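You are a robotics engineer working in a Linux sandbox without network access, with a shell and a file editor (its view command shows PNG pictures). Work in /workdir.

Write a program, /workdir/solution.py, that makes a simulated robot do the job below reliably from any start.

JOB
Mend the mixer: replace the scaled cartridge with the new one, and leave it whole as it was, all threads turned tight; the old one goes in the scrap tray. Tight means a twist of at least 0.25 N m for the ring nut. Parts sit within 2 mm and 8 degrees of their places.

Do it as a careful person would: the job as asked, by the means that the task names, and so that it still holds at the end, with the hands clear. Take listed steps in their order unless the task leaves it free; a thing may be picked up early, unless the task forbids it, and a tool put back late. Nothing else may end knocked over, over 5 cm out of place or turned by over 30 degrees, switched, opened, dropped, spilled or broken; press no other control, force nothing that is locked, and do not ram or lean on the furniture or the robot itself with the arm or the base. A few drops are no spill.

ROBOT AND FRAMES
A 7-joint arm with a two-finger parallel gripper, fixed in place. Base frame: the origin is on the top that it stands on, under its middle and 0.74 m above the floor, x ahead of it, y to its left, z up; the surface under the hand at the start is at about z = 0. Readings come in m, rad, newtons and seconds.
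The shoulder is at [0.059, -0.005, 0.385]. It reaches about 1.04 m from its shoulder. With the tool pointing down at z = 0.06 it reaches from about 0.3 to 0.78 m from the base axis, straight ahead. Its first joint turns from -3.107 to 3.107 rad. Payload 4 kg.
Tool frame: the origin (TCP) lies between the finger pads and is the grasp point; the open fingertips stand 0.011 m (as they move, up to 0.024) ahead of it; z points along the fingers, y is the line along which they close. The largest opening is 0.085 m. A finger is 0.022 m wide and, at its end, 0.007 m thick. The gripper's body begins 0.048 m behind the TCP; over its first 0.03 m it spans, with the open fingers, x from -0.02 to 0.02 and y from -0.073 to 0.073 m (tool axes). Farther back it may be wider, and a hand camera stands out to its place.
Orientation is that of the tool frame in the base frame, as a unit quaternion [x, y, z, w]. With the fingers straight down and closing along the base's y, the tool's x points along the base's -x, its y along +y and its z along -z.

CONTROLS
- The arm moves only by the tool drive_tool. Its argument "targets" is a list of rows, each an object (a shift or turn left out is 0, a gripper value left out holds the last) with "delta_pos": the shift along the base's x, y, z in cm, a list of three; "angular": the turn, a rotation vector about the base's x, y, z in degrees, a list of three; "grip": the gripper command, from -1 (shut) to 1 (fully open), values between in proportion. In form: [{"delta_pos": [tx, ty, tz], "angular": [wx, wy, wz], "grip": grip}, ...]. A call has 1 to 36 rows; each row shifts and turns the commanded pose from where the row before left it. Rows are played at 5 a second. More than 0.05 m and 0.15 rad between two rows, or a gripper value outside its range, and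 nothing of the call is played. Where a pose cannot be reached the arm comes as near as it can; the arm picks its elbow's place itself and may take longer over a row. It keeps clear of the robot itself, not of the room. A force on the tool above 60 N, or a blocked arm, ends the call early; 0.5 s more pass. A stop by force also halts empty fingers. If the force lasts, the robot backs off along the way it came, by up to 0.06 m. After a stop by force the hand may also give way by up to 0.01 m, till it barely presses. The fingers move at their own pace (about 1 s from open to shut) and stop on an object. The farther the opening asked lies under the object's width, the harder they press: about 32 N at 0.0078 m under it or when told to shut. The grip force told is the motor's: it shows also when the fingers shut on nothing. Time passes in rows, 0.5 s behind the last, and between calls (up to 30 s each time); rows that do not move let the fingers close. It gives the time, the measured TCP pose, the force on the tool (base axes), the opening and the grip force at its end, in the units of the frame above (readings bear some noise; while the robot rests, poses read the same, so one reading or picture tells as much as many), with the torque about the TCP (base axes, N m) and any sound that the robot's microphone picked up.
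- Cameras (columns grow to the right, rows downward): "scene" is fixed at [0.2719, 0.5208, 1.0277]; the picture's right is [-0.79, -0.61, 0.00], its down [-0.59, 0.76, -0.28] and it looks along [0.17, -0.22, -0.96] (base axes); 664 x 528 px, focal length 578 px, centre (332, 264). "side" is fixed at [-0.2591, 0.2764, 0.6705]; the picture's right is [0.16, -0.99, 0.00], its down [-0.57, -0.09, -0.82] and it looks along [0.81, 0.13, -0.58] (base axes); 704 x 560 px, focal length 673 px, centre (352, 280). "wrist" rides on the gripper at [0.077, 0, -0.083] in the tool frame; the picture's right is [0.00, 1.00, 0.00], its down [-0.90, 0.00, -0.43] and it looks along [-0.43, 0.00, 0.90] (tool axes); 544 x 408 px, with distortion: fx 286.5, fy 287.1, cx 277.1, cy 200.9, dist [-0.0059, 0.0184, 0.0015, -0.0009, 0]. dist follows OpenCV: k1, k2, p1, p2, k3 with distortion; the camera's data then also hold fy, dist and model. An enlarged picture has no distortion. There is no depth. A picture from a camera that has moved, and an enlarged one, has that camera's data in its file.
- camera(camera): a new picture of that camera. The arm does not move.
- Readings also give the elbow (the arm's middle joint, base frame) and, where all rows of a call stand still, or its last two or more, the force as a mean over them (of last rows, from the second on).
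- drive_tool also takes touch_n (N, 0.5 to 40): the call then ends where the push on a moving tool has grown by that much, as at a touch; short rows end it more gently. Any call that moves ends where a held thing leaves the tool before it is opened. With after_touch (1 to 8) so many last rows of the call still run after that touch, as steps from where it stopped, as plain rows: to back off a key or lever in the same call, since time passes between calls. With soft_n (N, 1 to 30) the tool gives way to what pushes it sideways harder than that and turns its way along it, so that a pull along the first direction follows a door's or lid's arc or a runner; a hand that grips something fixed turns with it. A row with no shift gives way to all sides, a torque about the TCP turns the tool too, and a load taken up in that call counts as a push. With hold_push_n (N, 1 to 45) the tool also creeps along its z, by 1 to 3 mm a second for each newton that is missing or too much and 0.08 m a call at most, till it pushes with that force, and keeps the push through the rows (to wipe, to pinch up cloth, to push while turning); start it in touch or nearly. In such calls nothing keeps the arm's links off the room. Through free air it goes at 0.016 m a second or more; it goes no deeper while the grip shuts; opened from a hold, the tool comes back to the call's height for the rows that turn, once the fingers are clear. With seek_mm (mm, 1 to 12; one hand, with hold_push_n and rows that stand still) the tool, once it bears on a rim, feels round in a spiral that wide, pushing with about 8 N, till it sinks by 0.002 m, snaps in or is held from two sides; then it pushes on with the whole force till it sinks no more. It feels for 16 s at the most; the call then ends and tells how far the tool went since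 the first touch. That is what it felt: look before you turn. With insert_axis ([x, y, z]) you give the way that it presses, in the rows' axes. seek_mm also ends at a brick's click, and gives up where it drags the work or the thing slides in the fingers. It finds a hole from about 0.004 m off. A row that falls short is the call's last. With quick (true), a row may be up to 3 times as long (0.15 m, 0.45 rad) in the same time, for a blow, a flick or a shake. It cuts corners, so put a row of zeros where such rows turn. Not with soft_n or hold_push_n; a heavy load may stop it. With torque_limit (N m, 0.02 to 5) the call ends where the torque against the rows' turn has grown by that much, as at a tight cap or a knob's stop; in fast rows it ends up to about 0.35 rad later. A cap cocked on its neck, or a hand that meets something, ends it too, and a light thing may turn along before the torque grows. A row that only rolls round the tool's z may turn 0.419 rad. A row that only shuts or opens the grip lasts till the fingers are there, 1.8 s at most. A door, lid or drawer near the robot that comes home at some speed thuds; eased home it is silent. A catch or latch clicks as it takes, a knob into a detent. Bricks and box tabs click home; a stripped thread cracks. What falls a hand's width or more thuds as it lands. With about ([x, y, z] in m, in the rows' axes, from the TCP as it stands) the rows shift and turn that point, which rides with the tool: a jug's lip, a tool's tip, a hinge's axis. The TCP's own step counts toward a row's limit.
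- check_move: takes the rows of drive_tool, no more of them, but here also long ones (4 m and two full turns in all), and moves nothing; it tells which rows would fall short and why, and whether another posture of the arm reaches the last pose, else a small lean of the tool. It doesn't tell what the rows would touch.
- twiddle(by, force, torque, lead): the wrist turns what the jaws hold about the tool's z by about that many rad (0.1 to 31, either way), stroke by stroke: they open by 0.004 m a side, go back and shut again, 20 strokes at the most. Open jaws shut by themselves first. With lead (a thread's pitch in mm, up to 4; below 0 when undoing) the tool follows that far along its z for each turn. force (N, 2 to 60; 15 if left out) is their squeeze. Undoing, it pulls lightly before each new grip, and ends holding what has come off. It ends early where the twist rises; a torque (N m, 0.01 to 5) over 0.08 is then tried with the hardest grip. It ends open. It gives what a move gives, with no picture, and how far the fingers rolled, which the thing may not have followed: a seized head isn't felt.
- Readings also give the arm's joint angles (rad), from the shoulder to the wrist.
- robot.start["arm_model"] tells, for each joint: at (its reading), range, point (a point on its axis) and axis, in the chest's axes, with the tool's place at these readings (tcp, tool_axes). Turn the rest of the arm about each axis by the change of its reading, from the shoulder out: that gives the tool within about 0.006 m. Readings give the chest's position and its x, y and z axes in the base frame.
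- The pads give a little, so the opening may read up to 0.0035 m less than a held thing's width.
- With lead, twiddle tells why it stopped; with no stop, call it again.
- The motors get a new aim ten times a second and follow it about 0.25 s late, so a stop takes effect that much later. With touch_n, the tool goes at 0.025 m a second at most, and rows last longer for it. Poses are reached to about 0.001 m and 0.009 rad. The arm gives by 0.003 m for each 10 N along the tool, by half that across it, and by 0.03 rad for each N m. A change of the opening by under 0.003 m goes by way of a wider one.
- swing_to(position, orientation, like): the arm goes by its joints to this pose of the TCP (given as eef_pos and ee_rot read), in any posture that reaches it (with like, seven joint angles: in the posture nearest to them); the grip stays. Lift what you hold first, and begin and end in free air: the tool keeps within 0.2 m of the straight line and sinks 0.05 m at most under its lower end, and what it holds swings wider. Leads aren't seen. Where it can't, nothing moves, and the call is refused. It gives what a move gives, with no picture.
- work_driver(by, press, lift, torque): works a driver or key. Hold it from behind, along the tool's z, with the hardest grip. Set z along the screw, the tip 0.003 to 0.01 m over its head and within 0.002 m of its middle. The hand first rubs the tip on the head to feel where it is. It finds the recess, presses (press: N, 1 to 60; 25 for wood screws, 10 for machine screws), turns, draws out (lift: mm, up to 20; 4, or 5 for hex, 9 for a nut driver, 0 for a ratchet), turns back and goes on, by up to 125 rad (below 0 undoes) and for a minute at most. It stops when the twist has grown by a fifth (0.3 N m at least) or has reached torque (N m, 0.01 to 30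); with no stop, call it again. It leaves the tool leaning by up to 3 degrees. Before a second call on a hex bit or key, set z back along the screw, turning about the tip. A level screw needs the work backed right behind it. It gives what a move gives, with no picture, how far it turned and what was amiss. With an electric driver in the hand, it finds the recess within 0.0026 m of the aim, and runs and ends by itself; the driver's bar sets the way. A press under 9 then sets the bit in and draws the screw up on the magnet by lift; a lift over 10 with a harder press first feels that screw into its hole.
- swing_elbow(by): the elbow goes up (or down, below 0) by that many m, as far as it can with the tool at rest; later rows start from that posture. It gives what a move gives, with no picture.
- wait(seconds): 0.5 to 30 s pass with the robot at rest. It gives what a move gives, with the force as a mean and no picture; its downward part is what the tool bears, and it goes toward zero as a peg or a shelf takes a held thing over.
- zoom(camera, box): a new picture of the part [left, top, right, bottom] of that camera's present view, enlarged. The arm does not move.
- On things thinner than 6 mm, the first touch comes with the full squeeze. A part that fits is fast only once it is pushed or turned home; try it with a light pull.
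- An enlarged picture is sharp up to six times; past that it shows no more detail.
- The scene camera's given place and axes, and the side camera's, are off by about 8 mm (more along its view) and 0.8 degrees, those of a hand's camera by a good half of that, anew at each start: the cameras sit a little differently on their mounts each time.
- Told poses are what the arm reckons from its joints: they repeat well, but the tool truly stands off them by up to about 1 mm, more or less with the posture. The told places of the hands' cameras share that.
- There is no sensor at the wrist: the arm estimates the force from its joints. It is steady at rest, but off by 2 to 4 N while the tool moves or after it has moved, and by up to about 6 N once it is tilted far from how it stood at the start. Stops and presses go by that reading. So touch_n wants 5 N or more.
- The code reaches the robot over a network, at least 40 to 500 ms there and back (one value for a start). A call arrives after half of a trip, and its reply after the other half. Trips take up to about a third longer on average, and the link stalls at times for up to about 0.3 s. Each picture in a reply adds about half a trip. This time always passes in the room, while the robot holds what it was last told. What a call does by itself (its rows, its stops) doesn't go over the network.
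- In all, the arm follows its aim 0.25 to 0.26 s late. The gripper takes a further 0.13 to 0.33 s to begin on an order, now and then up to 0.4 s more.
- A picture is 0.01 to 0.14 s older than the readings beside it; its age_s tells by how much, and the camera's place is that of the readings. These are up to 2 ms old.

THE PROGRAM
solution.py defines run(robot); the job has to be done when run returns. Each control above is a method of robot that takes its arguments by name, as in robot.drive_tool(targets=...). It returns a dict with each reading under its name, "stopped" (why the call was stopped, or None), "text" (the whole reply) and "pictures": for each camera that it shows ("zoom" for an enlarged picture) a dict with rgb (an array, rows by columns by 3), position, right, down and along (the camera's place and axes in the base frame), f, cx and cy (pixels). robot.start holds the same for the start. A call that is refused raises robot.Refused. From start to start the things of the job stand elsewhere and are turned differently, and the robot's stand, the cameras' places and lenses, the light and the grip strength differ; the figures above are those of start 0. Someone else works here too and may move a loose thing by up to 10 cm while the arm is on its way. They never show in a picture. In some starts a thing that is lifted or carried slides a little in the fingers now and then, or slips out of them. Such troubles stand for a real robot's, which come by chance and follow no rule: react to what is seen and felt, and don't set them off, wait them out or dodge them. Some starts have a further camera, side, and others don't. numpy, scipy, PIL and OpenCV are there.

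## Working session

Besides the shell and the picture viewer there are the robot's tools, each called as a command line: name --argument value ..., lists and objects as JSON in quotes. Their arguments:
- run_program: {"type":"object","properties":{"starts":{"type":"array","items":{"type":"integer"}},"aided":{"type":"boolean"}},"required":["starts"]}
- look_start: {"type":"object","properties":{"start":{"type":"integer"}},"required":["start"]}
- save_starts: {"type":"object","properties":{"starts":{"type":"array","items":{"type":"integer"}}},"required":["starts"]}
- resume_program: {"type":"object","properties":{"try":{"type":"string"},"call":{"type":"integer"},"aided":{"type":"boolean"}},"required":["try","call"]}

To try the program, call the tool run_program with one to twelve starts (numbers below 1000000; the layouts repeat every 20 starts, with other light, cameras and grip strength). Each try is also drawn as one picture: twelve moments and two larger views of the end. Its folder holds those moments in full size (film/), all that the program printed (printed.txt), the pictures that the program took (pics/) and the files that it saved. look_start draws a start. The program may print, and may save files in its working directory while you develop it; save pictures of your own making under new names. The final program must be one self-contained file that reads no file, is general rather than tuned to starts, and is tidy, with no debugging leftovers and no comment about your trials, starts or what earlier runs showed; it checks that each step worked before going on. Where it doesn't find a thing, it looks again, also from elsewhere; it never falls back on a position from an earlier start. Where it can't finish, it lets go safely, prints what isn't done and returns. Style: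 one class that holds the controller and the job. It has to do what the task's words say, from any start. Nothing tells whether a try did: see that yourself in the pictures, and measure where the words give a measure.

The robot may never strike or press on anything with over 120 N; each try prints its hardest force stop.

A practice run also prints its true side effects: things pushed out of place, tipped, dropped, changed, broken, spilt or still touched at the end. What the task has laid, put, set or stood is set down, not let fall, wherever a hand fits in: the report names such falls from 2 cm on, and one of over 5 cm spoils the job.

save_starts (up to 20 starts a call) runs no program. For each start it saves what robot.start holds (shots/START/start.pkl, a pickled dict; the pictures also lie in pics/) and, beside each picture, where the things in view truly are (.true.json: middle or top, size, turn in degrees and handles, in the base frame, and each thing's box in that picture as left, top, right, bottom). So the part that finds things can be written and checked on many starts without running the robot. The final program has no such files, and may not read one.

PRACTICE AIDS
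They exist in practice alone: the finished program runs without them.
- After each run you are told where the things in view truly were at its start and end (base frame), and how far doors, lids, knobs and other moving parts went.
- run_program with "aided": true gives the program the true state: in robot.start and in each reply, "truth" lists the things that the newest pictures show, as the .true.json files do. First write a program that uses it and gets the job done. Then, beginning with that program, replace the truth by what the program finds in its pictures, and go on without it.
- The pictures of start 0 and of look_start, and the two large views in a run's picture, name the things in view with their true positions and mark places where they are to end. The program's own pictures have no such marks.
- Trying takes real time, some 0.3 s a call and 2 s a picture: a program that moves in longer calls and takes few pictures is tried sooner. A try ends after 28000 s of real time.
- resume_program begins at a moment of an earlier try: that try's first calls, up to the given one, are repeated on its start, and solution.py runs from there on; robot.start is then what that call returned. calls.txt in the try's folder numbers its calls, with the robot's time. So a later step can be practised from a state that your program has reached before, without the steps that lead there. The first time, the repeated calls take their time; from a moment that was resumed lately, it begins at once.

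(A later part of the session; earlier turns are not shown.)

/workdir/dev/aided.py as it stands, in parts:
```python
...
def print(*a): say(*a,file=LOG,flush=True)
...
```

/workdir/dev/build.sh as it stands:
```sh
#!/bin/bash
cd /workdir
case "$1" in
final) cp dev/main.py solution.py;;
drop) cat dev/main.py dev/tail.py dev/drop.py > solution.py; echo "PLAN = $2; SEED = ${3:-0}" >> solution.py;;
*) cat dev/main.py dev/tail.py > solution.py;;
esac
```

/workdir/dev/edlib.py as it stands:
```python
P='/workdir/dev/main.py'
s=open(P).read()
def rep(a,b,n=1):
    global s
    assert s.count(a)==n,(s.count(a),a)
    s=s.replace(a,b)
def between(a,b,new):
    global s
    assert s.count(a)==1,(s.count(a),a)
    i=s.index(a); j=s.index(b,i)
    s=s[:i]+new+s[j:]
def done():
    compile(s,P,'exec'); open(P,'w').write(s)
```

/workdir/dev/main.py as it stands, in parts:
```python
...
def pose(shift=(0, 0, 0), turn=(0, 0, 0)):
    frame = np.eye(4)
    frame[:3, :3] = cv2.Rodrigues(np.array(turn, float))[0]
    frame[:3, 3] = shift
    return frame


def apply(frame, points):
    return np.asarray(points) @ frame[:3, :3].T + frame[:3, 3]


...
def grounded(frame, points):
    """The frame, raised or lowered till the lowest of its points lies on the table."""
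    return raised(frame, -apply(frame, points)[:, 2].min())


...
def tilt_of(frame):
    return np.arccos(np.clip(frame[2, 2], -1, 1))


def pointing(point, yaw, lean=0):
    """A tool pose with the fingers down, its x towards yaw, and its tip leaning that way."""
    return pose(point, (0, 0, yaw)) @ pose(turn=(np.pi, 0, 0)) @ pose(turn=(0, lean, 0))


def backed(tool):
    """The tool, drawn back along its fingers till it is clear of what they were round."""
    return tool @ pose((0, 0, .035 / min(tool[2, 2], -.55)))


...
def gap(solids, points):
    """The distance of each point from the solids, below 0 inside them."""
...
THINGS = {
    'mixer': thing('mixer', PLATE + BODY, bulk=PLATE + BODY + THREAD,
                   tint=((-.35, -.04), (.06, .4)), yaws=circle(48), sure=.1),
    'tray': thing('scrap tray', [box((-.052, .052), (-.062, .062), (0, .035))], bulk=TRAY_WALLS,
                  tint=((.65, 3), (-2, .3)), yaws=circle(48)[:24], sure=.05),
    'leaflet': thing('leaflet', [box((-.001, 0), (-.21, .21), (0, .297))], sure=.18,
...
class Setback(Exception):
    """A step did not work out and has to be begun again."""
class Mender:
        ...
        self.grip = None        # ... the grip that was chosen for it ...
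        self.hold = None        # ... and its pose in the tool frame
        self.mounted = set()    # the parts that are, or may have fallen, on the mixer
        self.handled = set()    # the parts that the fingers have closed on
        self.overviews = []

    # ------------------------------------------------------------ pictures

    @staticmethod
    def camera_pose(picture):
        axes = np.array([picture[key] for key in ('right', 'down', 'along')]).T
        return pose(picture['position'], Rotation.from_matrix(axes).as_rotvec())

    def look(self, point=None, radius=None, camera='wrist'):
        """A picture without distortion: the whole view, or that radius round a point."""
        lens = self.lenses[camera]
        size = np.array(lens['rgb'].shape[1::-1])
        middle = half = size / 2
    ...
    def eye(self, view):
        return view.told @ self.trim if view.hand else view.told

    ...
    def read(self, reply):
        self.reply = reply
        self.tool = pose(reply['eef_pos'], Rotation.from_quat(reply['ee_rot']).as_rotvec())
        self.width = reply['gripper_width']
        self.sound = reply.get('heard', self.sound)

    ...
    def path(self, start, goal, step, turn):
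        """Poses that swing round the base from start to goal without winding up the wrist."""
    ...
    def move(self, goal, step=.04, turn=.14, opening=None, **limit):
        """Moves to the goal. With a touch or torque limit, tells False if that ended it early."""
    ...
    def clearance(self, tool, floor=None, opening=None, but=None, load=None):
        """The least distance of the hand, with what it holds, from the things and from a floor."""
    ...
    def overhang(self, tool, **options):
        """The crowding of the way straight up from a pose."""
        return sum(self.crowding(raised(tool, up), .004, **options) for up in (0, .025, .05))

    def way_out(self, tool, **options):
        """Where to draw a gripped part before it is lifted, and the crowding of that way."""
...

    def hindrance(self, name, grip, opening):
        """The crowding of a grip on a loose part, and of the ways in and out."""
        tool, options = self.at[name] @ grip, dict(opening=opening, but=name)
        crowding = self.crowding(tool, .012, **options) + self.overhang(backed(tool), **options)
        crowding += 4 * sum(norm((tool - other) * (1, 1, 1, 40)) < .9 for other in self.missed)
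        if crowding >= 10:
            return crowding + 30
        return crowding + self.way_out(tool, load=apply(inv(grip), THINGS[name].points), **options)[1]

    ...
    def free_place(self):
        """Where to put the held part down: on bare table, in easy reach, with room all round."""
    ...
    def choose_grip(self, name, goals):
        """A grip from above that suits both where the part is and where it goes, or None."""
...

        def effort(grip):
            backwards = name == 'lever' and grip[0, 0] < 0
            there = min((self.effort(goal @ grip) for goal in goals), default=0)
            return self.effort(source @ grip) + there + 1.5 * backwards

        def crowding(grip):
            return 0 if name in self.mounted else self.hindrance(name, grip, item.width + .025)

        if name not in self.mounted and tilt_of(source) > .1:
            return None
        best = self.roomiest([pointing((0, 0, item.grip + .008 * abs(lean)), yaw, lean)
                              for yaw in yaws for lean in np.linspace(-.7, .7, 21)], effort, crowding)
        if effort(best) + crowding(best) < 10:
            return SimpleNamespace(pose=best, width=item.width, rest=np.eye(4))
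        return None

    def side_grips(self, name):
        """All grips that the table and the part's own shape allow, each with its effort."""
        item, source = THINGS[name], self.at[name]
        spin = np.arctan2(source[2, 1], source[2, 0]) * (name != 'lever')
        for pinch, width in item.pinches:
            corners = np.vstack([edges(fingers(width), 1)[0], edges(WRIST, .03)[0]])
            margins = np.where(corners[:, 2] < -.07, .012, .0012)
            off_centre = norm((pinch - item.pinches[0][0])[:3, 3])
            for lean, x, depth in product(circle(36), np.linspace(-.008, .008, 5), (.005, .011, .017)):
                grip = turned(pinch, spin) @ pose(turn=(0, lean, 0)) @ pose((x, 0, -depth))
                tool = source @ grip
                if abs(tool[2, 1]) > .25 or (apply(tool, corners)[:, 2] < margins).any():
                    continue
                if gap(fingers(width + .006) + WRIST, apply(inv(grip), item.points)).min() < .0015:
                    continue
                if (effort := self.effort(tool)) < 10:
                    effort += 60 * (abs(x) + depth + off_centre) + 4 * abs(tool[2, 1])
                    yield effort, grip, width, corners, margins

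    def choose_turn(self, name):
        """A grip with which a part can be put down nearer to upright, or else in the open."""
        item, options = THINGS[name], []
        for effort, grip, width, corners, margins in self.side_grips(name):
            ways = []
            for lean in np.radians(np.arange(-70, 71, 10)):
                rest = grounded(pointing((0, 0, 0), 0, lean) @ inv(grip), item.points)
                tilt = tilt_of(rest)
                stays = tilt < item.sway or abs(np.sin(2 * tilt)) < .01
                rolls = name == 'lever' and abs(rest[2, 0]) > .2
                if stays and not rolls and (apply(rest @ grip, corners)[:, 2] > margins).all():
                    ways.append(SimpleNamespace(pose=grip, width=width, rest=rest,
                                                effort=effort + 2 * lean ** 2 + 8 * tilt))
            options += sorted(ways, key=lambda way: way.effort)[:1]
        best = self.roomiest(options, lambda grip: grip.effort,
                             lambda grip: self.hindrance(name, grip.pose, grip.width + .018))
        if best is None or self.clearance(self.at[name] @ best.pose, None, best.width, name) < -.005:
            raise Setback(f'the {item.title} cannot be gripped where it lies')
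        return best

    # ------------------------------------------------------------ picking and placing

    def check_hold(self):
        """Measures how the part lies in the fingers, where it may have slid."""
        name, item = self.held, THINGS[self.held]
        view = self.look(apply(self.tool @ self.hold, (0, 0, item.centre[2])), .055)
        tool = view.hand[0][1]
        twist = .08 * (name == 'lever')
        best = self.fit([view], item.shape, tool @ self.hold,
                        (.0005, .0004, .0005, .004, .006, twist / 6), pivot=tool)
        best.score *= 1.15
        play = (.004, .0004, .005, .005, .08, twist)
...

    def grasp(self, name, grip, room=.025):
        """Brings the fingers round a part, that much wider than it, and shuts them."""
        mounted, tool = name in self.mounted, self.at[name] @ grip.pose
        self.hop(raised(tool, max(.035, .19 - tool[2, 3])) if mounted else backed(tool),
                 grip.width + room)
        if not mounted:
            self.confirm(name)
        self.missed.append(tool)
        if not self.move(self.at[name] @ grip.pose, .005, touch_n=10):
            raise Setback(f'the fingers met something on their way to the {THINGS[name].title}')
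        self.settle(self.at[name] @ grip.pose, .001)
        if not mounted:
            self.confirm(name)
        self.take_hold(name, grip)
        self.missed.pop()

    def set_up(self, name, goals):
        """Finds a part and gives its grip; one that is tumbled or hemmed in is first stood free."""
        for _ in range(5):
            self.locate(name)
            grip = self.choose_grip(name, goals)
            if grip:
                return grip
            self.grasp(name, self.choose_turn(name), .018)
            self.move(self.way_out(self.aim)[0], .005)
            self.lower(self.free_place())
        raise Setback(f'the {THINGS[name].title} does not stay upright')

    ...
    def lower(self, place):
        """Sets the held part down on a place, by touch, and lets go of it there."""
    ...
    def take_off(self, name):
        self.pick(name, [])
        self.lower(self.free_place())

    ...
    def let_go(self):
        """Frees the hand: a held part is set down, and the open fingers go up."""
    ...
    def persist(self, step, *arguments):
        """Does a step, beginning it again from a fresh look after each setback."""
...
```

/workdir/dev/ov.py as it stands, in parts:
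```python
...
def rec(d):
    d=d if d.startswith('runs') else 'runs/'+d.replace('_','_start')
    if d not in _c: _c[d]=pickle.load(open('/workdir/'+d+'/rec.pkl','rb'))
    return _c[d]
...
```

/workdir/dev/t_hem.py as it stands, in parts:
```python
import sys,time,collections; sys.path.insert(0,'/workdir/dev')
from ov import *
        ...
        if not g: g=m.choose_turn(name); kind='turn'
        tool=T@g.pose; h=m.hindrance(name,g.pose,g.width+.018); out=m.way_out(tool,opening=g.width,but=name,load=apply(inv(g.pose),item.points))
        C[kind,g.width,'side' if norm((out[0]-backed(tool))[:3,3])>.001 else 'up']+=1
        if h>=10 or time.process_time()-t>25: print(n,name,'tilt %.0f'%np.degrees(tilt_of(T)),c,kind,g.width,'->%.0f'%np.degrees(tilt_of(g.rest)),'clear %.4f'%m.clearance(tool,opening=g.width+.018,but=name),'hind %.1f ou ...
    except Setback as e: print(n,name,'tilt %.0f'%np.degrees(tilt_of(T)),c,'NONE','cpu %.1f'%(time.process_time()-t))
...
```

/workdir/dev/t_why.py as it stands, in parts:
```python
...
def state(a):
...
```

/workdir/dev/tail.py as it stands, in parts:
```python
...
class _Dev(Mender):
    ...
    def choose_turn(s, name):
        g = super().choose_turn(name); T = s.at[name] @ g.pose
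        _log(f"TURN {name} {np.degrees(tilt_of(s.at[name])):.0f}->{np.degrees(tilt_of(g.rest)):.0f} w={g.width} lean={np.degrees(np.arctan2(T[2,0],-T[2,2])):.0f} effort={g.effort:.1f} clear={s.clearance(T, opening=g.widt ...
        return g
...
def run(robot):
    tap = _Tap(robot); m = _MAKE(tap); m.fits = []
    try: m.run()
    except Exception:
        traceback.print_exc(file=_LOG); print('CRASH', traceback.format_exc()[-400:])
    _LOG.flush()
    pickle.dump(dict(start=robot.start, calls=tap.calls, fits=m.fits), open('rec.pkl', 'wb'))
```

```bash
cd /workdir; export OMP_NUM_THREADS=1; cat > /tmp/e.py <<'E'
import sys; sys.path.insert(0,'/workdir/dev')
from edlib import *
between('''    def choose_turn(self, name):''','''    # ------------------------------------------------------------ picking and placing''','''    def choose_turn(self, name):
        """A grip with which a part can be put down nearer to upright, or else in the open."""
        item, options = THINGS[name], []
        for effort, grip, width, corners, margins in self.side_grips(name):
            ways = []
            for lean in np.radians(np.arange(-70, 71, 10)):
                rest = grounded(pointing((0, 0, 0), 0, lean) @ inv(grip), item.points)
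                tilt = tilt_of(rest)
                stays = tilt < item.sway or abs(np.sin(2 * tilt)) < .01
                rolls = name == 'lever' and abs(rest[2, 0]) > .2
                if stays and not rolls and (apply(rest @ grip, corners)[:, 2] > margins).all():
                    ways.append((effort + 2 * lean ** 2 + 8 * tilt, rest))
            if ways:
                effort, rest = min(ways, key=lambda way: way[0])
                options += [SimpleNamespace(pose=grip, width=width, rest=rest, room=room,
                                            effort=effort + extra)
                            for room, extra in ((.018, 0), (.008, 4))]
        if not options:
            raise Setback(f'the {item.title} cannot be gripped where it lies')
        return self.roomiest(options, lambda grip: grip.effort,
                             lambda grip: self.hindrance(name, grip))

    def neighbour(self, name):
        """A part that stands close by this one and is free to be taken away, or None."""
        points = apply(self.at[name], THINGS[name].points)
        gaps = {other: gap(THINGS[other].shape, apply(inv(self.at[other]), points)).min()
                for other in {'lever', 'dome', 'nut', 'new'} & set(self.at) - self.mounted - {name}}
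        close = sorted((other for other in gaps if gaps[other] < .035), key=gaps.get)
        return next((other for other in close if self.choose_grip(other, [])), None)

''')
between('''    def hindrance(self, name, grip, opening):''','''    @staticmethod
    def roomiest''','''    def hindrance(self, name, grip):
        """The crowding of a grip on a loose part, and of the ways in and out."""
        tool, options = self.at[name] @ grip.pose, dict(opening=grip.width + grip.room, but=name)
        crowding = self.crowding(tool, .012, **options) + self.overhang(backed(tool), **options)
        crowding += 4 * sum(norm((tool - other) * (1, 1, 1, 40)) < .9 for other in self.missed)
        if crowding >= 10:
            return crowding + 30 + self.crowding(tool, .002, opening=grip.width, but=name)
        load = apply(inv(grip.pose), THINGS[name].points)
        return crowding + self.way_out(tool, load=load, **options)[1]

''')
between('''        def effort(grip):
            backwards''','''    def side_grips''','''        def effort(grip):
            backwards = name == 'lever' and grip.pose[0, 0] < 0
            there = min((self.effort(goal @ grip.pose) for goal in goals), default=0)
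            return self.effort(source @ grip.pose) + there + 1.5 * backwards

        def crowding(grip):
            return 0 if name in self.mounted else self.hindrance(name, grip)

        if name not in self.mounted and tilt_of(source) > .1:
            return None
        grips = [SimpleNamespace(pose=pointing((0, 0, item.grip + .008 * abs(lean)), yaw, lean),
                                 width=item.width, room=.025, rest=np.eye(4))
                 for yaw in yaws for lean in np.linspace(-.7, .7, 21)]
        best = self.roomiest(grips, effort, crowding)
        return best if effort(best) + crowding(best) < 10 else None

''')
rep('''    def grasp(self, name, grip, room=.025):
        """Brings the fingers round a part, that much wider than it, and shuts them."""''','''    def grasp(self, name, grip):
        """Brings the open fingers round a part and shuts them."""''')
rep('''                 grip.width + room)''','''                 grip.width + grip.room)''')
rep('''            self.grasp(name, self.choose_turn(name), .018)
            self.move(self.way_out(self.aim)[0], .005)
            self.lower(self.free_place())
''','''            grip = self.choose_turn(name)
            if self.hindrance(name, grip) >= 10 and (other := self.neighbour(name)):
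                self.take_off(other)
                continue
            if self.clearance(self.at[name] @ grip.pose, None, grip.width, name) < -.005:
                raise Setback(f'the {THINGS[name].title} is hemmed in')
            self.grasp(name, grip)
            self.move(self.way_out(self.aim)[0], .005)
            self.lower(self.free_place())
''')
rep('(.005, .011, .017))','(.005, .011, .017, .023))')
done()
E
python /tmp/e.py; sed -i 's/m.hindrance(name,g.pose,g.width+.018)/m.hindrance(name,g),g.room,m.neighbour(name)/' dev/t_why.py; sed -i 's/opening=g.width+.018/opening=g.width+g.room/; s/w={g.width} lean/w={g.width} room={g.room} hind={s.hindrance(name,g):.1f} lean/' dev/tail.py; cat dev/t_hem.py dev/drop.py; python dev/t_why.py 030_75:203
```

```text
import sys,time,collections; sys.path.insert(0,'/workdir/dev')
from ov import *
np.set_printoptions(precision=3,suppress=True,linewidth=200)
rng=np.random.default_rng(int(sys.argv[1])); n=0; C=collections.Counter()
R=rec(sys.argv[3] if len(sys.argv)>3 else '028_60'); m=mender(R); m.trim=trim_of(R)
M=[f for f in R['fits'] if 'triangulate' in f['who']][-1]['pose']
m.overviews=[view(R,1,m)]
def place(name,T):
    P=apply(T,THINGS[name].points)
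    if gap(PLATE[:1],apply(inv(M),P)).min()<0: T=raised(T,.0096); P=apply(T,THINGS[name].points); on=True
    else: on=False
    c=apply(inv(M)@T,THINGS[name].centre)
    if on and (abs(c[0])>.055 or abs(c[1])>.085): return None
    if min(gap(s,apply(inv(f),P)).min() for s,f in m.bodies(name))<0 or apply(inv(M),P)[:,0].min()<-.15: return None
    if min(gap(THINGS[name].bulk,apply(inv(T)@f,THINGS[k].points)).min() for k,f in m.at.items())<0: return None
    return T
while n<int(sys.argv[2]):
    m.at={'mixer':M,'tray':M@pose((.04,-.27,0)),'leaflet':M@pose((-rng.uniform(.1,.18),0,0),(0,-.47,0))}
    name=rng.choice(['lever','nut','dome','new']); item=THINGS[name]; k=rng.choice(len(item.rests[:4])) if rng.random()<.5 else 0
    if name=='new': k=1
    for o,p in zip(rng.permutation([x for x in('lever','nut','dome','old') if x!=name])[:rng.integers(3)],((.12,.12,0),(.14,-.11,0))): m.at[o]=M@pose(p,(0,0,rng.uniform(-1,1)))
    r=rng.uniform(.05,.2); a=rng.uniform(0,6.28); T=place(name,M@pose((r*np.cos(a),r*np.sin(a),0),(0,0,rng.uniform(0,6.28)))@item.rests[k])
    if T is None: continue
    n+=1; m.at[name]=T; t=time.process_time(); c=apply(inv(M)@T,item.centre)
    try:
        g=m.choose_grip(name,m.homes(name)); kind='std'
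        if not g: g=m.choose_turn(name); kind='turn'
        tool=T@g.pose; h=m.hindrance(name,g.pose,g.width+.018); out=m.way_out(tool,opening=g.width,but=name,load=apply(inv(g.pose),item.points))
        C[kind,g.width,'side' if norm((out[0]-backed(tool))[:3,3])>.001 else 'up']+=1
        if h>=10 or time.process_time()-t>25: print(n,name,'tilt %.0f'%np.degrees(tilt_of(T)),c,kind,g.width,'->%.0f'%np.degrees(tilt_of(g.rest)),'clear %.4f'%m.clearance(tool,opening=g.width+.018,but=name),'hind %.1f out %.1f'%(h,out[1]),'cpu %.1f'%(time.process_time()-t))
    except Setback as e: print(n,name,'tilt %.0f'%np.degrees(tilt_of(T)),c,'NONE','cpu %.1f'%(time.process_time()-t))
print(C)

class _Drop(_Dev):
    """practice: lets parts fall on purpose, then recovers them"""
    def drop(s, name, rng):
        s.pick(name, [])
        mixer = s.at['mixer']
        for _ in range(200):
            p = apply(mixer, (rng.uniform(.05, .22), rng.uniform(-.15, .2), rng.uniform(.15, .22)))
            T = pointing(p, azimuth(p) + rng.uniform(-1.2, 1.2), rng.uniform(-.7, .9))
            if s.strain(T) < 4 and s.clearance(T, .05) > .03 and min(norm(p[:2] - f[:2, 3]) for n, f in s.at.items() if n != name) > .06: break
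        s.hop(T)
        s.held = None; s.set_fingers(.08); s.lose(name, s.tool[:3, 3]); s.robot.wait(seconds=2)
    def cycle(s, name, rng):
        try: s.persist(s.drop, name, rng)
        except Setback: return False
        n0 = len(s.robot.calls); _log('DROPPED', name, n0)
        try:
            s.persist(s.set_up, name, s.homes(name)); ok = True
        except Setback as e: ok = False
        tr = s.robot.truth.get(_TN[name], {})
        msg = f"RECOVERED {name} {ok} calls {n0}-{len(s.robot.calls)} tilt now {tr.get('tilt')}"; _log(msg); print(msg)
        return ok
    def run(s):
        rng = np.random.default_rng(int(abs(s.tool[0, 3] * 1e4 + s.lenses['scene']['f'] * 1e3)) + SEED)
        s.persist(s.survey); s.persist(s.find_loose)
        for name in PLAN:
            if name in s.mounted: s.persist(s.take_off, name)
            for _ in range(PLAN[name]):
                if not s.cycle(name, rng): break
_MAKE = _Drop
030_75:203 nut {'mixer': array([ 0.55, -0.14,  0.  ]), 'dome': array([0.525, 0.11 , 0.   ]), 'lever': array([0.675, 0.034, 0.   ]), 'old': array([ 0.802, -0.099,  0.004]), 'tray': array([ 0.82, -0.1 ,  0.  ]), 'new': array([ 0.55 , -0.141,  0.075]), 'leaflet': array([ 0.581, -0.265,  0.   ]), 'nut': array([0.73 , 0.052, 0.025])}
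417 grips; best [[  0.001  -0.003   0.017 -10.      3.788]
 [  0.001  -0.004   0.017 -30.      4.416]
 [  0.001  -0.003   0.017  20.      3.741]]
chosen 0.0174 15.862384319343267 46.18835541740301 0.018 lever 90.00000000000001 16.735493659973145
```

```bash
cd /workdir; export OMP_NUM_THREADS=1; sed -i 's/m.hindrance(name,g.pose,g.width+.018)/m.hindrance(name,g)/; s/opening=g.width+.018/opening=g.width+g.room/' dev/t_hem.py; dev/build.sh dev; (nohup python dev/t_hem.py 1 100 > /tmp/hem.txt 2>&1 &)
```

```text
(no output)
```

run_program --starts '[75]' --aided true

```text
start 75: the program ran to its end; ended at 536 s after 270 calls; force stops 0; side effects: none; picture: runs/031_start75/film.png
truly, at the start (base frame, m): new cartridge middle [0.335, 0.078, 0.04], turned 157.0 degrees; tap lever middle [0.55, -0.107, 0.146], turned 180.0 degrees; dome cover middle [0.55, -0.14, 0.114], turned 180.0 degrees; mixer scrap top [0.82, -0.1, 0.004], turned 180.0 degrees
truly, at the end (base frame, m): new cartridge middle [0.55, -0.141, 0.114], turned 180.0 degrees; tap lever middle [0.55, -0.107, 0.146], turned 180.0 degrees; dome cover middle [0.55, -0.14, 0.114], turned 178.0 degrees; scaled cartridge middle [0.802, -0.102, 0.044], turned 165.0 degrees; mixer scrap top [0.82, -0.1, 0.004], turned 180.0 degrees; leaflet middle [0.583, -0.36, 0.133], turned -179.0 degrees; scrap tray middle [0.82, -0.1, 0.018], turned 180.0 degrees
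The mixer is mended.
```

```bash
cd /workdir; cat /tmp/hem.txt; pgrep -af t_hem; diff <(cat dev/main.py dev/tail.py) solution.py && echo dev-build; sed -n 186,194p runs/030_start75/calls.txt
```

```text
18 lever tilt 0 [0.077 0.012 0.015] turn 0.047 ->0 clear 0.0108 hind 4.8 out 4.4 cpu 44.0
24 nut tilt 0 [ 0.101 -0.017  0.009] turn 0.0465 ->0 clear 0.0036 hind 5.9 out 3.0 cpu 31.3
46 nut tilt 0 [ 0.101 -0.004  0.009] turn 0.0465 ->0 clear 0.0119 hind 0.0 out 0.0 cpu 25.4
59 nut tilt 0 [ 0.054 -0.017  0.018] turn 0.0465 ->90 clear 0.0009 hind 6.7 out 3.0 cpu 38.1
91 dome tilt 0 [0.085 0.008 0.016] turn 0.0524 ->0 clear 0.0023 hind 3.2 out 0.0 cpu 38.6
Counter({('std', 0.0524, 'up'): 16, ('turn', 0.0465, 'up'): 15, ('std', 0.0465, 'up'): 14, ('turn', 0.0352, 'up'): 13, ('turn', 0.047, 'up'): 9, ('std', 0.047, 'up'): 8, ('turn', 0.0524, 'up'): 6, ('turn', 0.0105, 'side'): 4, ('turn', 0.0174, 'up'): 3, ('turn', 0.0105, 'up'): 3, ('turn', 0.076, 'up'): 3, ('turn', 0.047, 'side'): 2, ('turn', 0.0465, 'side'): 2, ('turn', 0.031, 'up'): 2})
dev-build
186 372.5 s drive_tool
187 375.1 s drive_tool
188 376.8 s drive_tool
189 378.0 s drive_tool
190 380.4 s drive_tool
191 382.0 s drive_tool
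192 383.3 s drive_tool
193 386.2 s drive_tool
194 387.3 s drive_tool
```

```bash
cd /workdir; export OMP_NUM_THREADS=1; cat > dev/resume.py <<'E'
"""resume.py run:view "steps"  -> solution.py that goes on from the state of that view (practice only)"""
import sys,base64,pickle; sys.path.insert(0,'/workdir/dev')
from t_why import *
R,m,name,f,n=state(sys.argv[1])
if name=='old' and 'old' in m.at and len(sys.argv)>3: pass
m.at.pop(name); 
L={k:{**p,'rgb':np.zeros((*p['rgb'].shape[:2],0),np.uint8)} for k,p in m.lenses.items()}
lit=lambda x: x.tolist() if isinstance(x,np.ndarray) else x
S=dict(lenses={k:{a:(list(b.shape) if a=='rgb' else lit(b)) for a,b in p.items()} for k,p in L.items()},mount=lit(m.mount),trim=lit(m.trim),at={k:lit(v) for k,v in m.at.items()},mounted=sorted(m.mounted),lost={name:lit(f['pose'][:3,3])})
print(m.at.keys(),m.mounted)
open('/workdir/solution.py','w').write(open('/workdir/dev/main.py').read()+open('/workdir/dev/tail.py').read()+f'''
S={S!r}
class _Res(_Dev):
    def __init__(s,robot):
        robot.start={{**robot.start,'pictures':{{k:{{**p,'rgb':np.zeros(p['rgb'])}} for k,p in S['lenses'].items()}}}}
        super().__init__(robot); s.mount=np.array(S['mount']); s.trim=np.array(S['trim']); s.at={{k:np.array(v) for k,v in S['at'].items()}}
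        s.mounted=set(S['mounted']); s.handled={{'lever','dome','nut','old','new'}}; s.lost={{k:np.array(v) for k,v in S['lost'].items()}}
    def run(s):
        s.overviews.append(s.look(camera='scene'))
        for step,name in {sys.argv[2]}: s.persist(getattr(s,step),name)
        s.let_go()
_MAKE=_Res
''')
E
python dev/resume.py 030_75:203 "[('put_on','nut'),('put_on','dome'),('put_on','lever')]"
```

```text
dict_keys(['mixer', 'dome', 'lever', 'old', 'tray', 'new', 'leaflet']) {'new'}
```

resume_program --try "030_start75" --call 192 --aided true

```text
start 75: the program ran to its end; ended at 1753 s after 607 calls; force stops 0; side effects: none; picture: runs/032_start75/film.png
truly, at the start (base frame, m): new cartridge middle [0.335, 0.078, 0.04], turned 157.0 degrees; tap lever middle [0.55, -0.107, 0.146], turned 180.0 degrees; dome cover middle [0.55, -0.14, 0.114], turned 180.0 degrees; mixer scrap top [0.82, -0.1, 0.004], turned 180.0 degrees
truly, at the end (base frame, m): new cartridge middle [0.55, -0.14, 0.114], turned 180.0 degrees; tap lever middle [0.55, -0.107, 0.146], turned -179.0 degrees; dome cover middle [0.55, -0.14, 0.114], turned 179.0 degrees; scaled cartridge middle [0.803, -0.099, 0.044], turned 180.0 degrees; mixer scrap top [0.82, -0.1, 0.004], turned 180.0 degrees; leaflet middle [0.567, -0.398, 0.133], turned -171.0 degrees; scrap tray middle [0.82, -0.1, 0.018], turned 180.0 degrees
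Trying again: the ring nut is not to be seen.
Trying again: the ring nut is not to be seen.
Trying again: the ring nut is not to be seen.
Trying again: the ring nut is not to be seen.
Trying again: the ring nut is not to be seen.
Trying again: the ring nut slipped out.
```

```bash
cd /workdir; grep -n -E 'STEP|SETBACK|TURN|EXAMINE|REFUSED' runs/032_start75/log.txt | cut -c1-150 | head -90
```

```text
2:STEP put_on nut
105:EXAMINE nut [0.7254 0.0661 0.02  ] True true [0.735, 0.059, 0.024] 99
106:TURN nut 99->90 w=0.0174 room=0.018 hind=45.4 lean=10 effort=15.8 clear=-0.0027
203:EXAMINE nut [0.7311 0.0545 0.02  ] True true [0.733, 0.056, 0.023] 90
204:TURN nut 90->90 w=0.0174 room=0.018 hind=0.0 lean=-0 effort=12.9 clear=0.0397
322:EXAMINE nut [ 0.403  -0.2809  0.02  ] False true [0.408, -0.381, 0.158] 91
363:EXAMINE nut [0.4692 0.1279 0.02  ] False true [0.38, 0.045, 0.216] 91
416:EXAMINE nut [0.3239 0.1936 0.02  ] False true [0.313, 0.214, 0.158] 91
491:EXAMINE nut [0.4781 0.0819 0.02  ] False true [0.404, 0.096, 0.158] 91
562:EXAMINE nut [0.5476 0.0704 0.02  ] False true [0.6, -0.005, 0.159] 91
610:EXAMINE nut [ 0.4286 -0.1878  0.02  ] False true [0.341, -0.262, 0.158] 91
685:EXAMINE nut [ 0.3255 -0.1998  0.02  ] False true [0.304, -0.162, 0.158] 91
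698:EXAMINE nut [0.6197 0.0852 0.02  ] False true [0.656, 0.049, 0.159] 91
721:EXAMINE nut [0.7014 0.0946 0.02  ] False true [0.672, 0.192, 0.165] 91
743:EXAMINE nut [0.202  0.1896 0.02  ] False true [0.15, 0.24, 0.137] 91
788:EXAMINE nut [0.1382 0.2251 0.02  ] False true [0.207, 0.143, 0.216] 91
865:EXAMINE nut [ 0.6772 -0.1807  0.02  ] False true [0.659, -0.198, 0.159] 91
911:EXAMINE nut [ 0.7621 -0.1786  0.02  ] False true [0.792, -0.118, 0.164] 91
966:EXAMINE nut [ 0.236  -0.1819  0.02  ] False true [0.193, -0.265, 0.159] 91
971:SETBACK the ring nut is not to be seen
975:STEP put_on nut
1006:EXAMINE nut [ 0.5892 -0.1123  0.02  ] False true [0.648, -0.111, 0.165] 91
1016:EXAMINE nut [ 0.3961 -0.2706  0.02  ] False true [0.455, -0.269, 0.165] 91
1026:EXAMINE nut [ 0.6061 -0.0457  0.02  ] False true [0.665, -0.044, 0.165] 91
1036:EXAMINE nut [ 0.4143 -0.2136  0.02  ] False true [0.473, -0.212, 0.165] 91
1048:EXAMINE nut [0.5929 0.0126 0.02  ] False true [0.644, -0.015, 0.166] 91
1056:EXAMINE nut [0.7529 0.0359 0.02  ] False true [0.752, 0.094, 0.165] 90
1067:EXAMINE nut [ 0.5086 -0.2319  0.02  ] False true [0.536, -0.18, 0.166] 89
1077:EXAMINE nut [ 0.5157 -0.0969  0.02  ] False true [0.514, -0.039, 0.166] 89
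1088:EXAMINE nut [ 0.7509 -0.2315  0.02  ] False true [0.749, -0.173, 0.166] 89
1096:EXAMINE nut [ 0.5893 -0.2579  0.02  ] False true [0.617, -0.207, 0.165] 89
1108:EXAMINE nut [ 0.1878 -0.1225  0.02  ] False true [0.219, -0.172, 0.165] 89
1116:EXAMINE nut [ 0.1303 -0.1814  0.02  ] False true [0.161, -0.231, 0.165] 89
1119:SETBACK the ring nut is not to be seen
1123:STEP put_on nut
1155:EXAMINE nut [ 0.5874 -0.1121  0.02  ] False true [0.646, -0.111, 0.166] 89
1166:EXAMINE nut [ 0.3941 -0.2711  0.02  ] False true [0.452, -0.269, 0.166] 89
1176:EXAMINE nut [ 0.5994 -0.0458  0.02  ] False true [0.657, -0.044, 0.166] 89
1186:EXAMINE nut [ 0.4058 -0.2209  0.02  ] False true [0.464, -0.219, 0.166] 89
1198:EXAMINE nut [0.749 0.037 0.02 ] False true [0.749, 0.01, 0.174] 89
1206:EXAMINE nut [0.5861 0.0128 0.02  ] False true [0.638, -0.014, 0.166] 89
1219:EXAMINE nut [ 0.7488 -0.2317  0.02  ] False true [0.776, -0.18, 0.166] 89
1227:EXAMINE nut [ 0.5866 -0.2581  0.02  ] False true [0.613, -0.207, 0.166] 89
1239:EXAMINE nut [ 0.1869 -0.1213  0.02  ] False true [0.218, -0.171, 0.166] 89
1247:EXAMINE nut [ 0.0998 -0.2459  0.02  ] False true [0.131, -0.295, 0.166] 89
1251:SETBACK the ring nut is not to be seen
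1255:STEP put_on nut
1287:EXAMINE nut [ 0.5885 -0.1122  0.02  ] False true [0.647, -0.109, 0.166] 89
1298:EXAMINE nut [ 0.3952 -0.2724  0.02  ] False true [0.454, -0.271, 0.165] 89
1308:EXAMINE nut [ 0.603  -0.0458  0.02  ] False true [0.661, -0.044, 0.165] 89
1318:EXAMINE nut [ 0.4124 -0.22    0.02  ] False true [0.471, -0.217, 0.166] 89
1331:EXAMINE nut [0.7495 0.0368 0.02  ] False true [0.75, 0.01, 0.173] 89
1339:EXAMINE nut [0.5872 0.0098 0.02  ] False true [0.638, -0.017, 0.166] 89
1352:EXAMINE nut [ 0.7499 -0.2327  0.02  ] False true [0.748, -0.175, 0.166] 89
1360:EXAMINE nut [ 0.5881 -0.2597  0.02  ] False true [0.637, -0.229, 0.166] 89
1370:EXAMINE nut [ 0.2971 -0.3206  0.02  ] False true [0.356, -0.318, 0.166] 89
1378:EXAMINE nut [ 0.2009 -0.361   0.02  ] False true [0.259, -0.358, 0.166] 89
1390:EXAMINE nut [ 0.0597 -0.3553  0.02  ] False true [0.111, -0.382, 0.165] 89
1391:SETBACK the ring nut is not to be seen
1395:STEP put_on nut
1427:EXAMINE nut [ 0.5877 -0.112   0.02  ] False true [0.645, -0.11, 0.166] 89
1437:EXAMINE nut [ 0.3917 -0.2707  0.02  ] False true [0.45, -0.268, 0.166] 89
1447:EXAMINE nut [ 0.603  -0.0455  0.02  ] False true [0.661, -0.043, 0.166] 89
1457:EXAMINE nut [ 0.4109 -0.2186  0.02  ] False true [0.469, -0.216, 0.165] 89
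1470:EXAMINE nut [0.7515 0.0394 0.02  ] False true [0.75, 0.097, 0.166] 90
1478:EXAMINE nut [0.5917 0.0146 0.02  ] False true [0.619, 0.066, 0.165] 89
1488:EXAMINE nut [ 0.3956 -0.1219  0.02  ] False true [0.445, -0.091, 0.165] 89
1496:EXAMINE nut [ 0.3264 -0.2     0.02  ] False true [0.375, -0.169, 0.166] 89
1507:EXAMINE nut [ 0.7508 -0.2311  0.02  ] False true [0.749, -0.173, 0.165] 89
1515:EXAMINE nut [ 0.5908 -0.2562  0.02  ] False true [0.64, -0.225, 0.166] 90
1526:EXAMINE nut [ 0.2982 -0.3196  0.02  ] False true [0.357, -0.318, 0.165] 89
1534:EXAMINE nut [ 0.2004 -0.3608  0.02  ] False true [0.259, -0.359, 0.166] 90
1546:EXAMINE nut [ 0.0608 -0.3571  0.02  ] False true [0.112, -0.384, 0.166] 90
1547:SETBACK the ring nut is not to be seen
1551:STEP put_on nut
1583:EXAMINE nut [ 0.5861 -0.1094  0.02  ] False true [0.644, -0.107, 0.166] 89
1593:EXAMINE nut [ 0.3916 -0.2704  0.02  ] False true [0.449, -0.268, 0.165] 89
1603:EXAMINE nut [ 0.6003 -0.0456  0.02  ] False true [0.658, -0.043, 0.166] 90
1613:EXAMINE nut [ 0.4093 -0.216   0.02  ] False true [0.467, -0.214, 0.165] 90
1626:EXAMINE nut [0.7511 0.0389 0.02  ] False true [0.749, 0.097, 0.165] 90
1634:EXAMINE nut [0.5914 0.0146 0.02  ] False true [0.618, 0.066, 0.165] 90
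1644:EXAMINE nut [ 0.3957 -0.1221  0.02  ] False true [0.445, -0.092, 0.165] 90
1652:EXAMINE nut [ 0.3207 -0.2117  0.02  ] False true [0.371, -0.181, 0.166] 90
1664:EXAMINE nut [ 0.7506 -0.2323  0.02  ] False true [0.748, -0.175, 0.166] 90
1739:EXAMINE nut [ 0.5903 -0.2572  0.02  ] True true [0.547, -0.211, 0.015] 165
1740:TURN nut 166->90 w=0.0465 room=0.018 hind=2.7 lean=-27 effort=19.7 clear=0.0038
1824:EXAMINE nut [0.6722 0.1548 0.02  ] True true [0.672, 0.156, 0.023] 90
1825:TURN nut 90->0 w=0.0465 room=0.018 hind=0.0 lean=-30 effort=5.8 clear=0.0603
1875:SETBACK the ring nut slipped out
1879:STEP put_on nut
```

```bash
cd /workdir; export OMP_NUM_THREADS=1; sed -n 204,300p runs/032_start75/log.txt | grep -v -E '^   FIT.*(recognise|sight_leaf)' | cut -c1-230 | head -70
```

```text
TURN nut 90->90 w=0.0174 room=0.018 hind=0.0 lean=-0 effort=12.9 clear=0.0397
48 hop<grasp<set_up t=515.1 p=[0.7332 0.0557 0.1299] psi=-31.6 lean=0.1 F=[-0.8, -0.4, 0.0] Tz=-0.01 w=0.0347 q=[ 0.04  1.15 -0.11  0.81  0.1   1.18 -0.68]  
49 hop<grasp<set_up t=516.4 p=[0.7331 0.0556 0.1107] psi=-31.4 lean=0.1 F=[-1.6, 1.6, 1.4] Tz=0.07 w=0.0347 q=[ 0.04  1.18 -0.1   0.82  0.1   1.15 -0.68]  
50 hop<grasp<set_up t=519.3 p=[0.733  0.0557 0.0624] psi=-31.4 lean=0.0 F=[1.3, 0.9, 0.2] Tz=0.15 w=0.0347 q=[ 0.05  1.25 -0.1   0.82  0.1   1.08 -0.68]  
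51 LOOK confirm<grasp<set_up  f 543
   FIT 51 confirm<grasp<set_up ['nut'] score=0.252 at=[0.7278 0.0484 0.0235] d=[ 0.9  0.2 -0.4] [-0.4  0.  -0. ] err=[-0.7 -0.2  0.6] yaw=90 tilt=89.6/90 cpu=0.07
52 grasp<set_up<pick t=522.2 p=[0.7327 0.056  0.0276] psi=-31.4 lean=0.1 F=[1.9, 0.1, -0.8] Tz=0.0 w=0.0347 q=[ 0.05  1.3  -0.09  0.82  0.1   1.02 -0.67]  
53 LOOK confirm<grasp<set_up  f 427
   FIT 53 confirm<grasp<set_up ['nut'] score=0.255 at=[0.729  0.0481 0.0241] d=[-1.2  0.6  0.4] [-0.6 -0.3 -0. ] err=[ 0.6 -0.5  1.3] yaw=89 tilt=89.0/90 cpu=0.07
54 set_fingers<take_hold<grasp t=524.5 p=[0.7322 0.0561 0.028 ] psi=-31.4 lean=0.2 F=[1.6, 0.1, -0.9] Tz=0.09 w=0.0157 q=[ 0.05  1.29 -0.09  0.83  0.1   1.02 -0.67]  
55 set_up<pick<put_on t=527.0 p=[0.7326 0.0557 0.0634] psi=-31.4 lean=0.2 F=[1.5, 1.9, -0.3] Tz=0.18 w=0.0157 q=[ 0.04  1.24 -0.09  0.84  0.1   1.06 -0.67]  
56 hop<lower<set_up t=528.5 p=[0.7316 0.0558 0.1302] psi=-31.4 lean=0.1 F=[0.0, 0.2, -2.7] Tz=0.01 w=0.0157 q=[ 0.04  1.14 -0.1   0.83  0.09  1.17 -0.67]  
57 hop<lower<set_up t=530.2 p=[0.6732 0.0598 0.1298] psi=0.2 lean=0.3 F=[-0.5, 0.3, -1.1] Tz=0.17 w=0.0157 q=[ 0.01  1.01 -0.2   1.16  0.22  0.99 -0.23]  
58 hop<lower<set_up t=531.3 p=[0.6744 0.0595 0.1199] psi=-0.0 lean=0.5 F=[0.7, 1.0, -1.3] Tz=0.09 w=0.0157 q=[-0.    1.03 -0.22  1.16  0.25  0.98 -0.25]  
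59 hop<lower<set_up t=534.2 p=[0.6739 0.0599 0.0716] psi=-0.0 lean=0.3 F=[0.3, 3.2, -0.4] Tz=0.14 w=0.0157 q=[ 0.    1.1  -0.21  1.17  0.25  0.89 -0.26]  
60 LOOK check_hold<lower<set_up  f 424
   FIT 60 check_hold<lower<set_up ['nut'] score=0.281 at=[0.6752 0.0496 0.0676] d=[-0.1 -0.1 -0.3] [ 0. -0.  0.] err=[ 0.2 -0.7  1.6] yaw=89 tilt=90.1/92 cpu=0.06
   FIT 60 check_hold<lower<set_up ['nut'] score=0.280 at=[0.6751 0.0496 0.0675] d=[ 0.  -0.2 -0.3] [ 0.1 -0.   0.2] err=[ 0.1 -0.7  1.5] yaw=89 tilt=90.1/92 cpu=0.06
   FIT 60 check_hold<lower<set_up ['nut'] score=0.281 at=[0.6751 0.0496 0.0675] d=[ 0.6 -0.3 -0.3] [0.1 0.  0.2] err=[ 0.2 -0.7  1.5] yaw=89 tilt=90.1/92 cpu=0.06
   FIT 60 check_hold<lower<set_up ['nut'] score=0.284 at=[0.675  0.0496 0.0675] d=[-0.5  0.  -0.4] [ 0.1 -0.   0.1] err=[ 0.1 -0.7  1.4] yaw=89 tilt=90.2/92 cpu=0.06
   FIT 60 check_hold<lower<set_up ['nut'] score=0.257 at=[0.6744 0.0495 0.0625] d=[ 0.8  4.8 -0.4] [ 0.1 -0.   0.7] err=[-0.5 -0.8 -3.5] yaw=89 tilt=90.2/92 cpu=0.06
   FIT 60 check_hold<lower<set_up ['nut'] score=0.215 at=[0.676  0.0495 0.059 ] d=[-0.4  1.  -0.3] [0.1 0.  0.2] err=[ 1.  -0.8 -7. ] yaw=89 tilt=90.1/92 cpu=0.06
   FIT 60 check_hold<lower<set_up ['nut'] score=0.220 at=[0.6754 0.0495 0.0586] d=[-0.7  1.2 -0.4] [ 0.1 -0.   0.1] err=[ 0.5 -0.8 -7.5] yaw=89 tilt=90.2/92 cpu=0.06
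   FIT 60 check_hold<lower<set_up ['nut'] score=0.159 at=[0.6803 0.0494 0.0503] d=[-5.1  2.6 -0.3] [ 0.1  0.  -2.2] err=[  5.4  -0.9 -15.7] yaw=89 tilt=90.1/92 cpu=0.06
61 lower<set_up<pick t=537.6 p=[0.6742 0.0597 0.0389] psi=-0.0 lean=0.3 F=[0.4, 1.4, -2.3] Tz=0.04 w=0.0157 q=[ 0.01  1.16 -0.2   1.16  0.26  0.84 -0.26]  
62 lower<set_up<pick t=540.4 p=[0.6746 0.0597 0.0284] psi=-0.0 lean=0.3 F=[-0.7, 0.1, 0.0] Tz=0.28 w=0.0157 q=[ 0.01  1.18 -0.19  1.15  0.26  0.83 -0.26] stopped in row 9: the force on the tool changed by as much as was asked; the
63 set_fingers<release<lower t=541.9 p=[0.6743 0.0596 0.0281] psi=-0.0 lean=0.3 F=[-2.1, 0.9, -1.1] Tz=0.24 w=0.0381 q=[ 0.01  1.18 -0.19  1.16  0.26  0.83 -0.26]  
64 lower<set_up<pick t=544.0 p=[0.6734 0.0604 0.0787] psi=-0.0 lean=0.3 F=[0.6, 1.0, -1.6] Tz=0.02 w=0.0381 q=[ 0.01  1.09 -0.2   1.17  0.24  0.9  -0.25]  
65 hop<sight_leaflet<search t=545.5 p=[0.6739 0.0608 0.1297] psi=-0.0 lean=0.3 F=[-0.6, 1.0, -0.8] Tz=0.03 w=0.0381 q=[ 0.    1.01 -0.21  1.15  0.23  0.99 -0.24]  
66 hop<sight_leaflet<search t=548.3 p=[ 0.5491 -0.1404  0.3601] psi=30.1 lean=0.1 F=[-0.3, 0.0, -2.9] Tz=0.11 w=0.0381 q=[-0.54  0.56 -0.44  1.31  0.23  1.33  0.63]  
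67 LOOK sight_leaflet<search<locate  f 289
68 LOOK search<locate<set_up  f 289
69 hop<look_out<examine t=553.4 p=[ 0.4462 -0.256   0.162 ] psi=29.8 lean=-17.4 F=[-0.1, 1.8, -1.0] Tz=0.15 w=0.0381 q=[-0.57  0.8  -0.24  1.59  0.48  1.02  0.61]  
70 LOOK examine<examine<search  f 680
71 hop<look_out<examine t=561.7 p=[ 0.4153 -0.3706  0.1622] psi=-30.0 lean=-17.1 F=[-0.2, 1.9, 1.1] Tz=0.21 w=0.0381 q=[-0.81  0.95 -0.08  1.22  0.13  1.28  0.18]  
72 LOOK examine<examine<search  f 916
```

```bash
cd /workdir; export OMP_NUM_THREADS=1; python dev/ov.py pics/o.png 3 500 032_75:51 032_75:53 032_75:60 032_75:68:- 032_75:70:- 032_75:72:-; sed -n 1665,1742p runs/032_start75/log.txt | grep -v FIT | cut -c1-200 | head -20
```

```text
415 hop<look_out<examine t=1327.5 p=[ 0.6149 -0.2137  0.1627] psi=60.0 lean=-16.9 F=[0.6, 1.9, -2.7] Tz=0.1 w=0.07 q=[-0.11  0.98  0.25  1.15  0.09  1.11  1.26]  ['heard: thud']
416 LOOK examine<examine<search  f 683
417 hop<look_out<examine t=1333.4 p=[ 0.6146 -0.2133  0.1902] psi=60.1 lean=-16.8 F=[-0.1, 1.8, 0.7] Tz=0.19 w=0.07 q=[-0.11  0.94  0.25  1.14  0.09  1.16  1.28]  
418 hop<look_out<examine t=1335.8 p=[ 0.5974 -0.2117  0.1896] psi=-0.2 lean=-17.1 F=[0.2, -0.1, -0.7] Tz=0.06 w=0.07 q=[-0.19  1.07  0.38  0.86 -0.21  1.52  0.46]  
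419 hop<look_out<examine t=1336.9 p=[ 0.5983 -0.2111  0.1631] psi=-0.1 lean=-17.1 F=[1.3, 1.0, 0.2] Tz=0.22 w=0.07 q=[-0.19  1.1   0.37  0.88 -0.21  1.47  0.46]  
420 LOOK examine<examine<search  f 944
EXAMINE nut [ 0.5903 -0.2572  0.02  ] True true [0.547, -0.211, 0.015] 165
TURN nut 166->90 w=0.0465 room=0.018 hind=2.7 lean=-27 effort=19.7 clear=0.0038
421 swing<hop<grasp t=1355.1 p=[ 0.5603 -0.2255  0.1471] psi=-74.2 lean=-18.1 F=[2.9, -0.1, 0.3] Tz=0.37 w=0.07 q=[-0.48  0.97  0.19  1.22 -0.43  1.2  -0.48]  
422 swing<hop<grasp t=1358.9 p=[ 0.529  -0.2377  0.16  ] psi=-147.3 lean=-26.5 F=[0.9, 0.7, -1.2] Tz=0.12 w=0.07 q=[-0.75  0.85  0.02  1.56 -0.67  0.94 -1.4 ]  Traceback (most recent call last):
  File "/workdir/dev/ov.py", line 38, in <module>
    d,n,*k=a.split(':'); n=int(n); R=rec(d); m=mender(R); v=view(R,n,m)
                                               ~~~~~~^^^
  File "/workdir/dev/ov.py", line 14, in mender
    return Mender(SimpleNamespace(start=R['start']))
  File "/workdir/dev/main.py", line 297, in __init__
    self.mount = inv(self.tool) @ self.camera_pose(self.lenses['wrist'])
                                                   ~~~~~~~~~~~^^^^^^^^^
KeyError: 'wrist'
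```

View /workdir/pics/o.png

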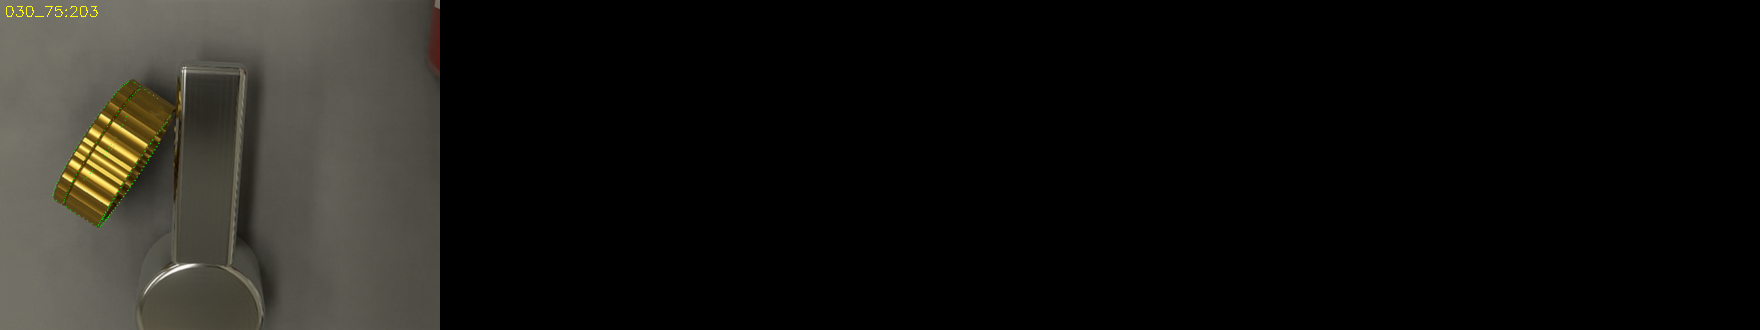

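```bash
cd /workdir; export OMP_NUM_THREADS=1; sed -i "s/pickle.dump(dict(start=robot.start/pickle.dump(dict(start=tap.start/" dev/tail.py; python - <<'E'
import pickle
a=pickle.load(open('runs/030_start75/rec.pkl','rb')); b=pickle.load(open('runs/032_start75/rec.pkl','rb')); b['start']=a['start']; pickle.dump(b,open('runs/032_start75/rec.pkl','wb'))
E
python dev/ov.py pics/o.png 3 500 032_75:51 032_75:53 032_75:60 032_75:68:- 032_75:70:- 032_75:72:-
```

```text
(no output)
```

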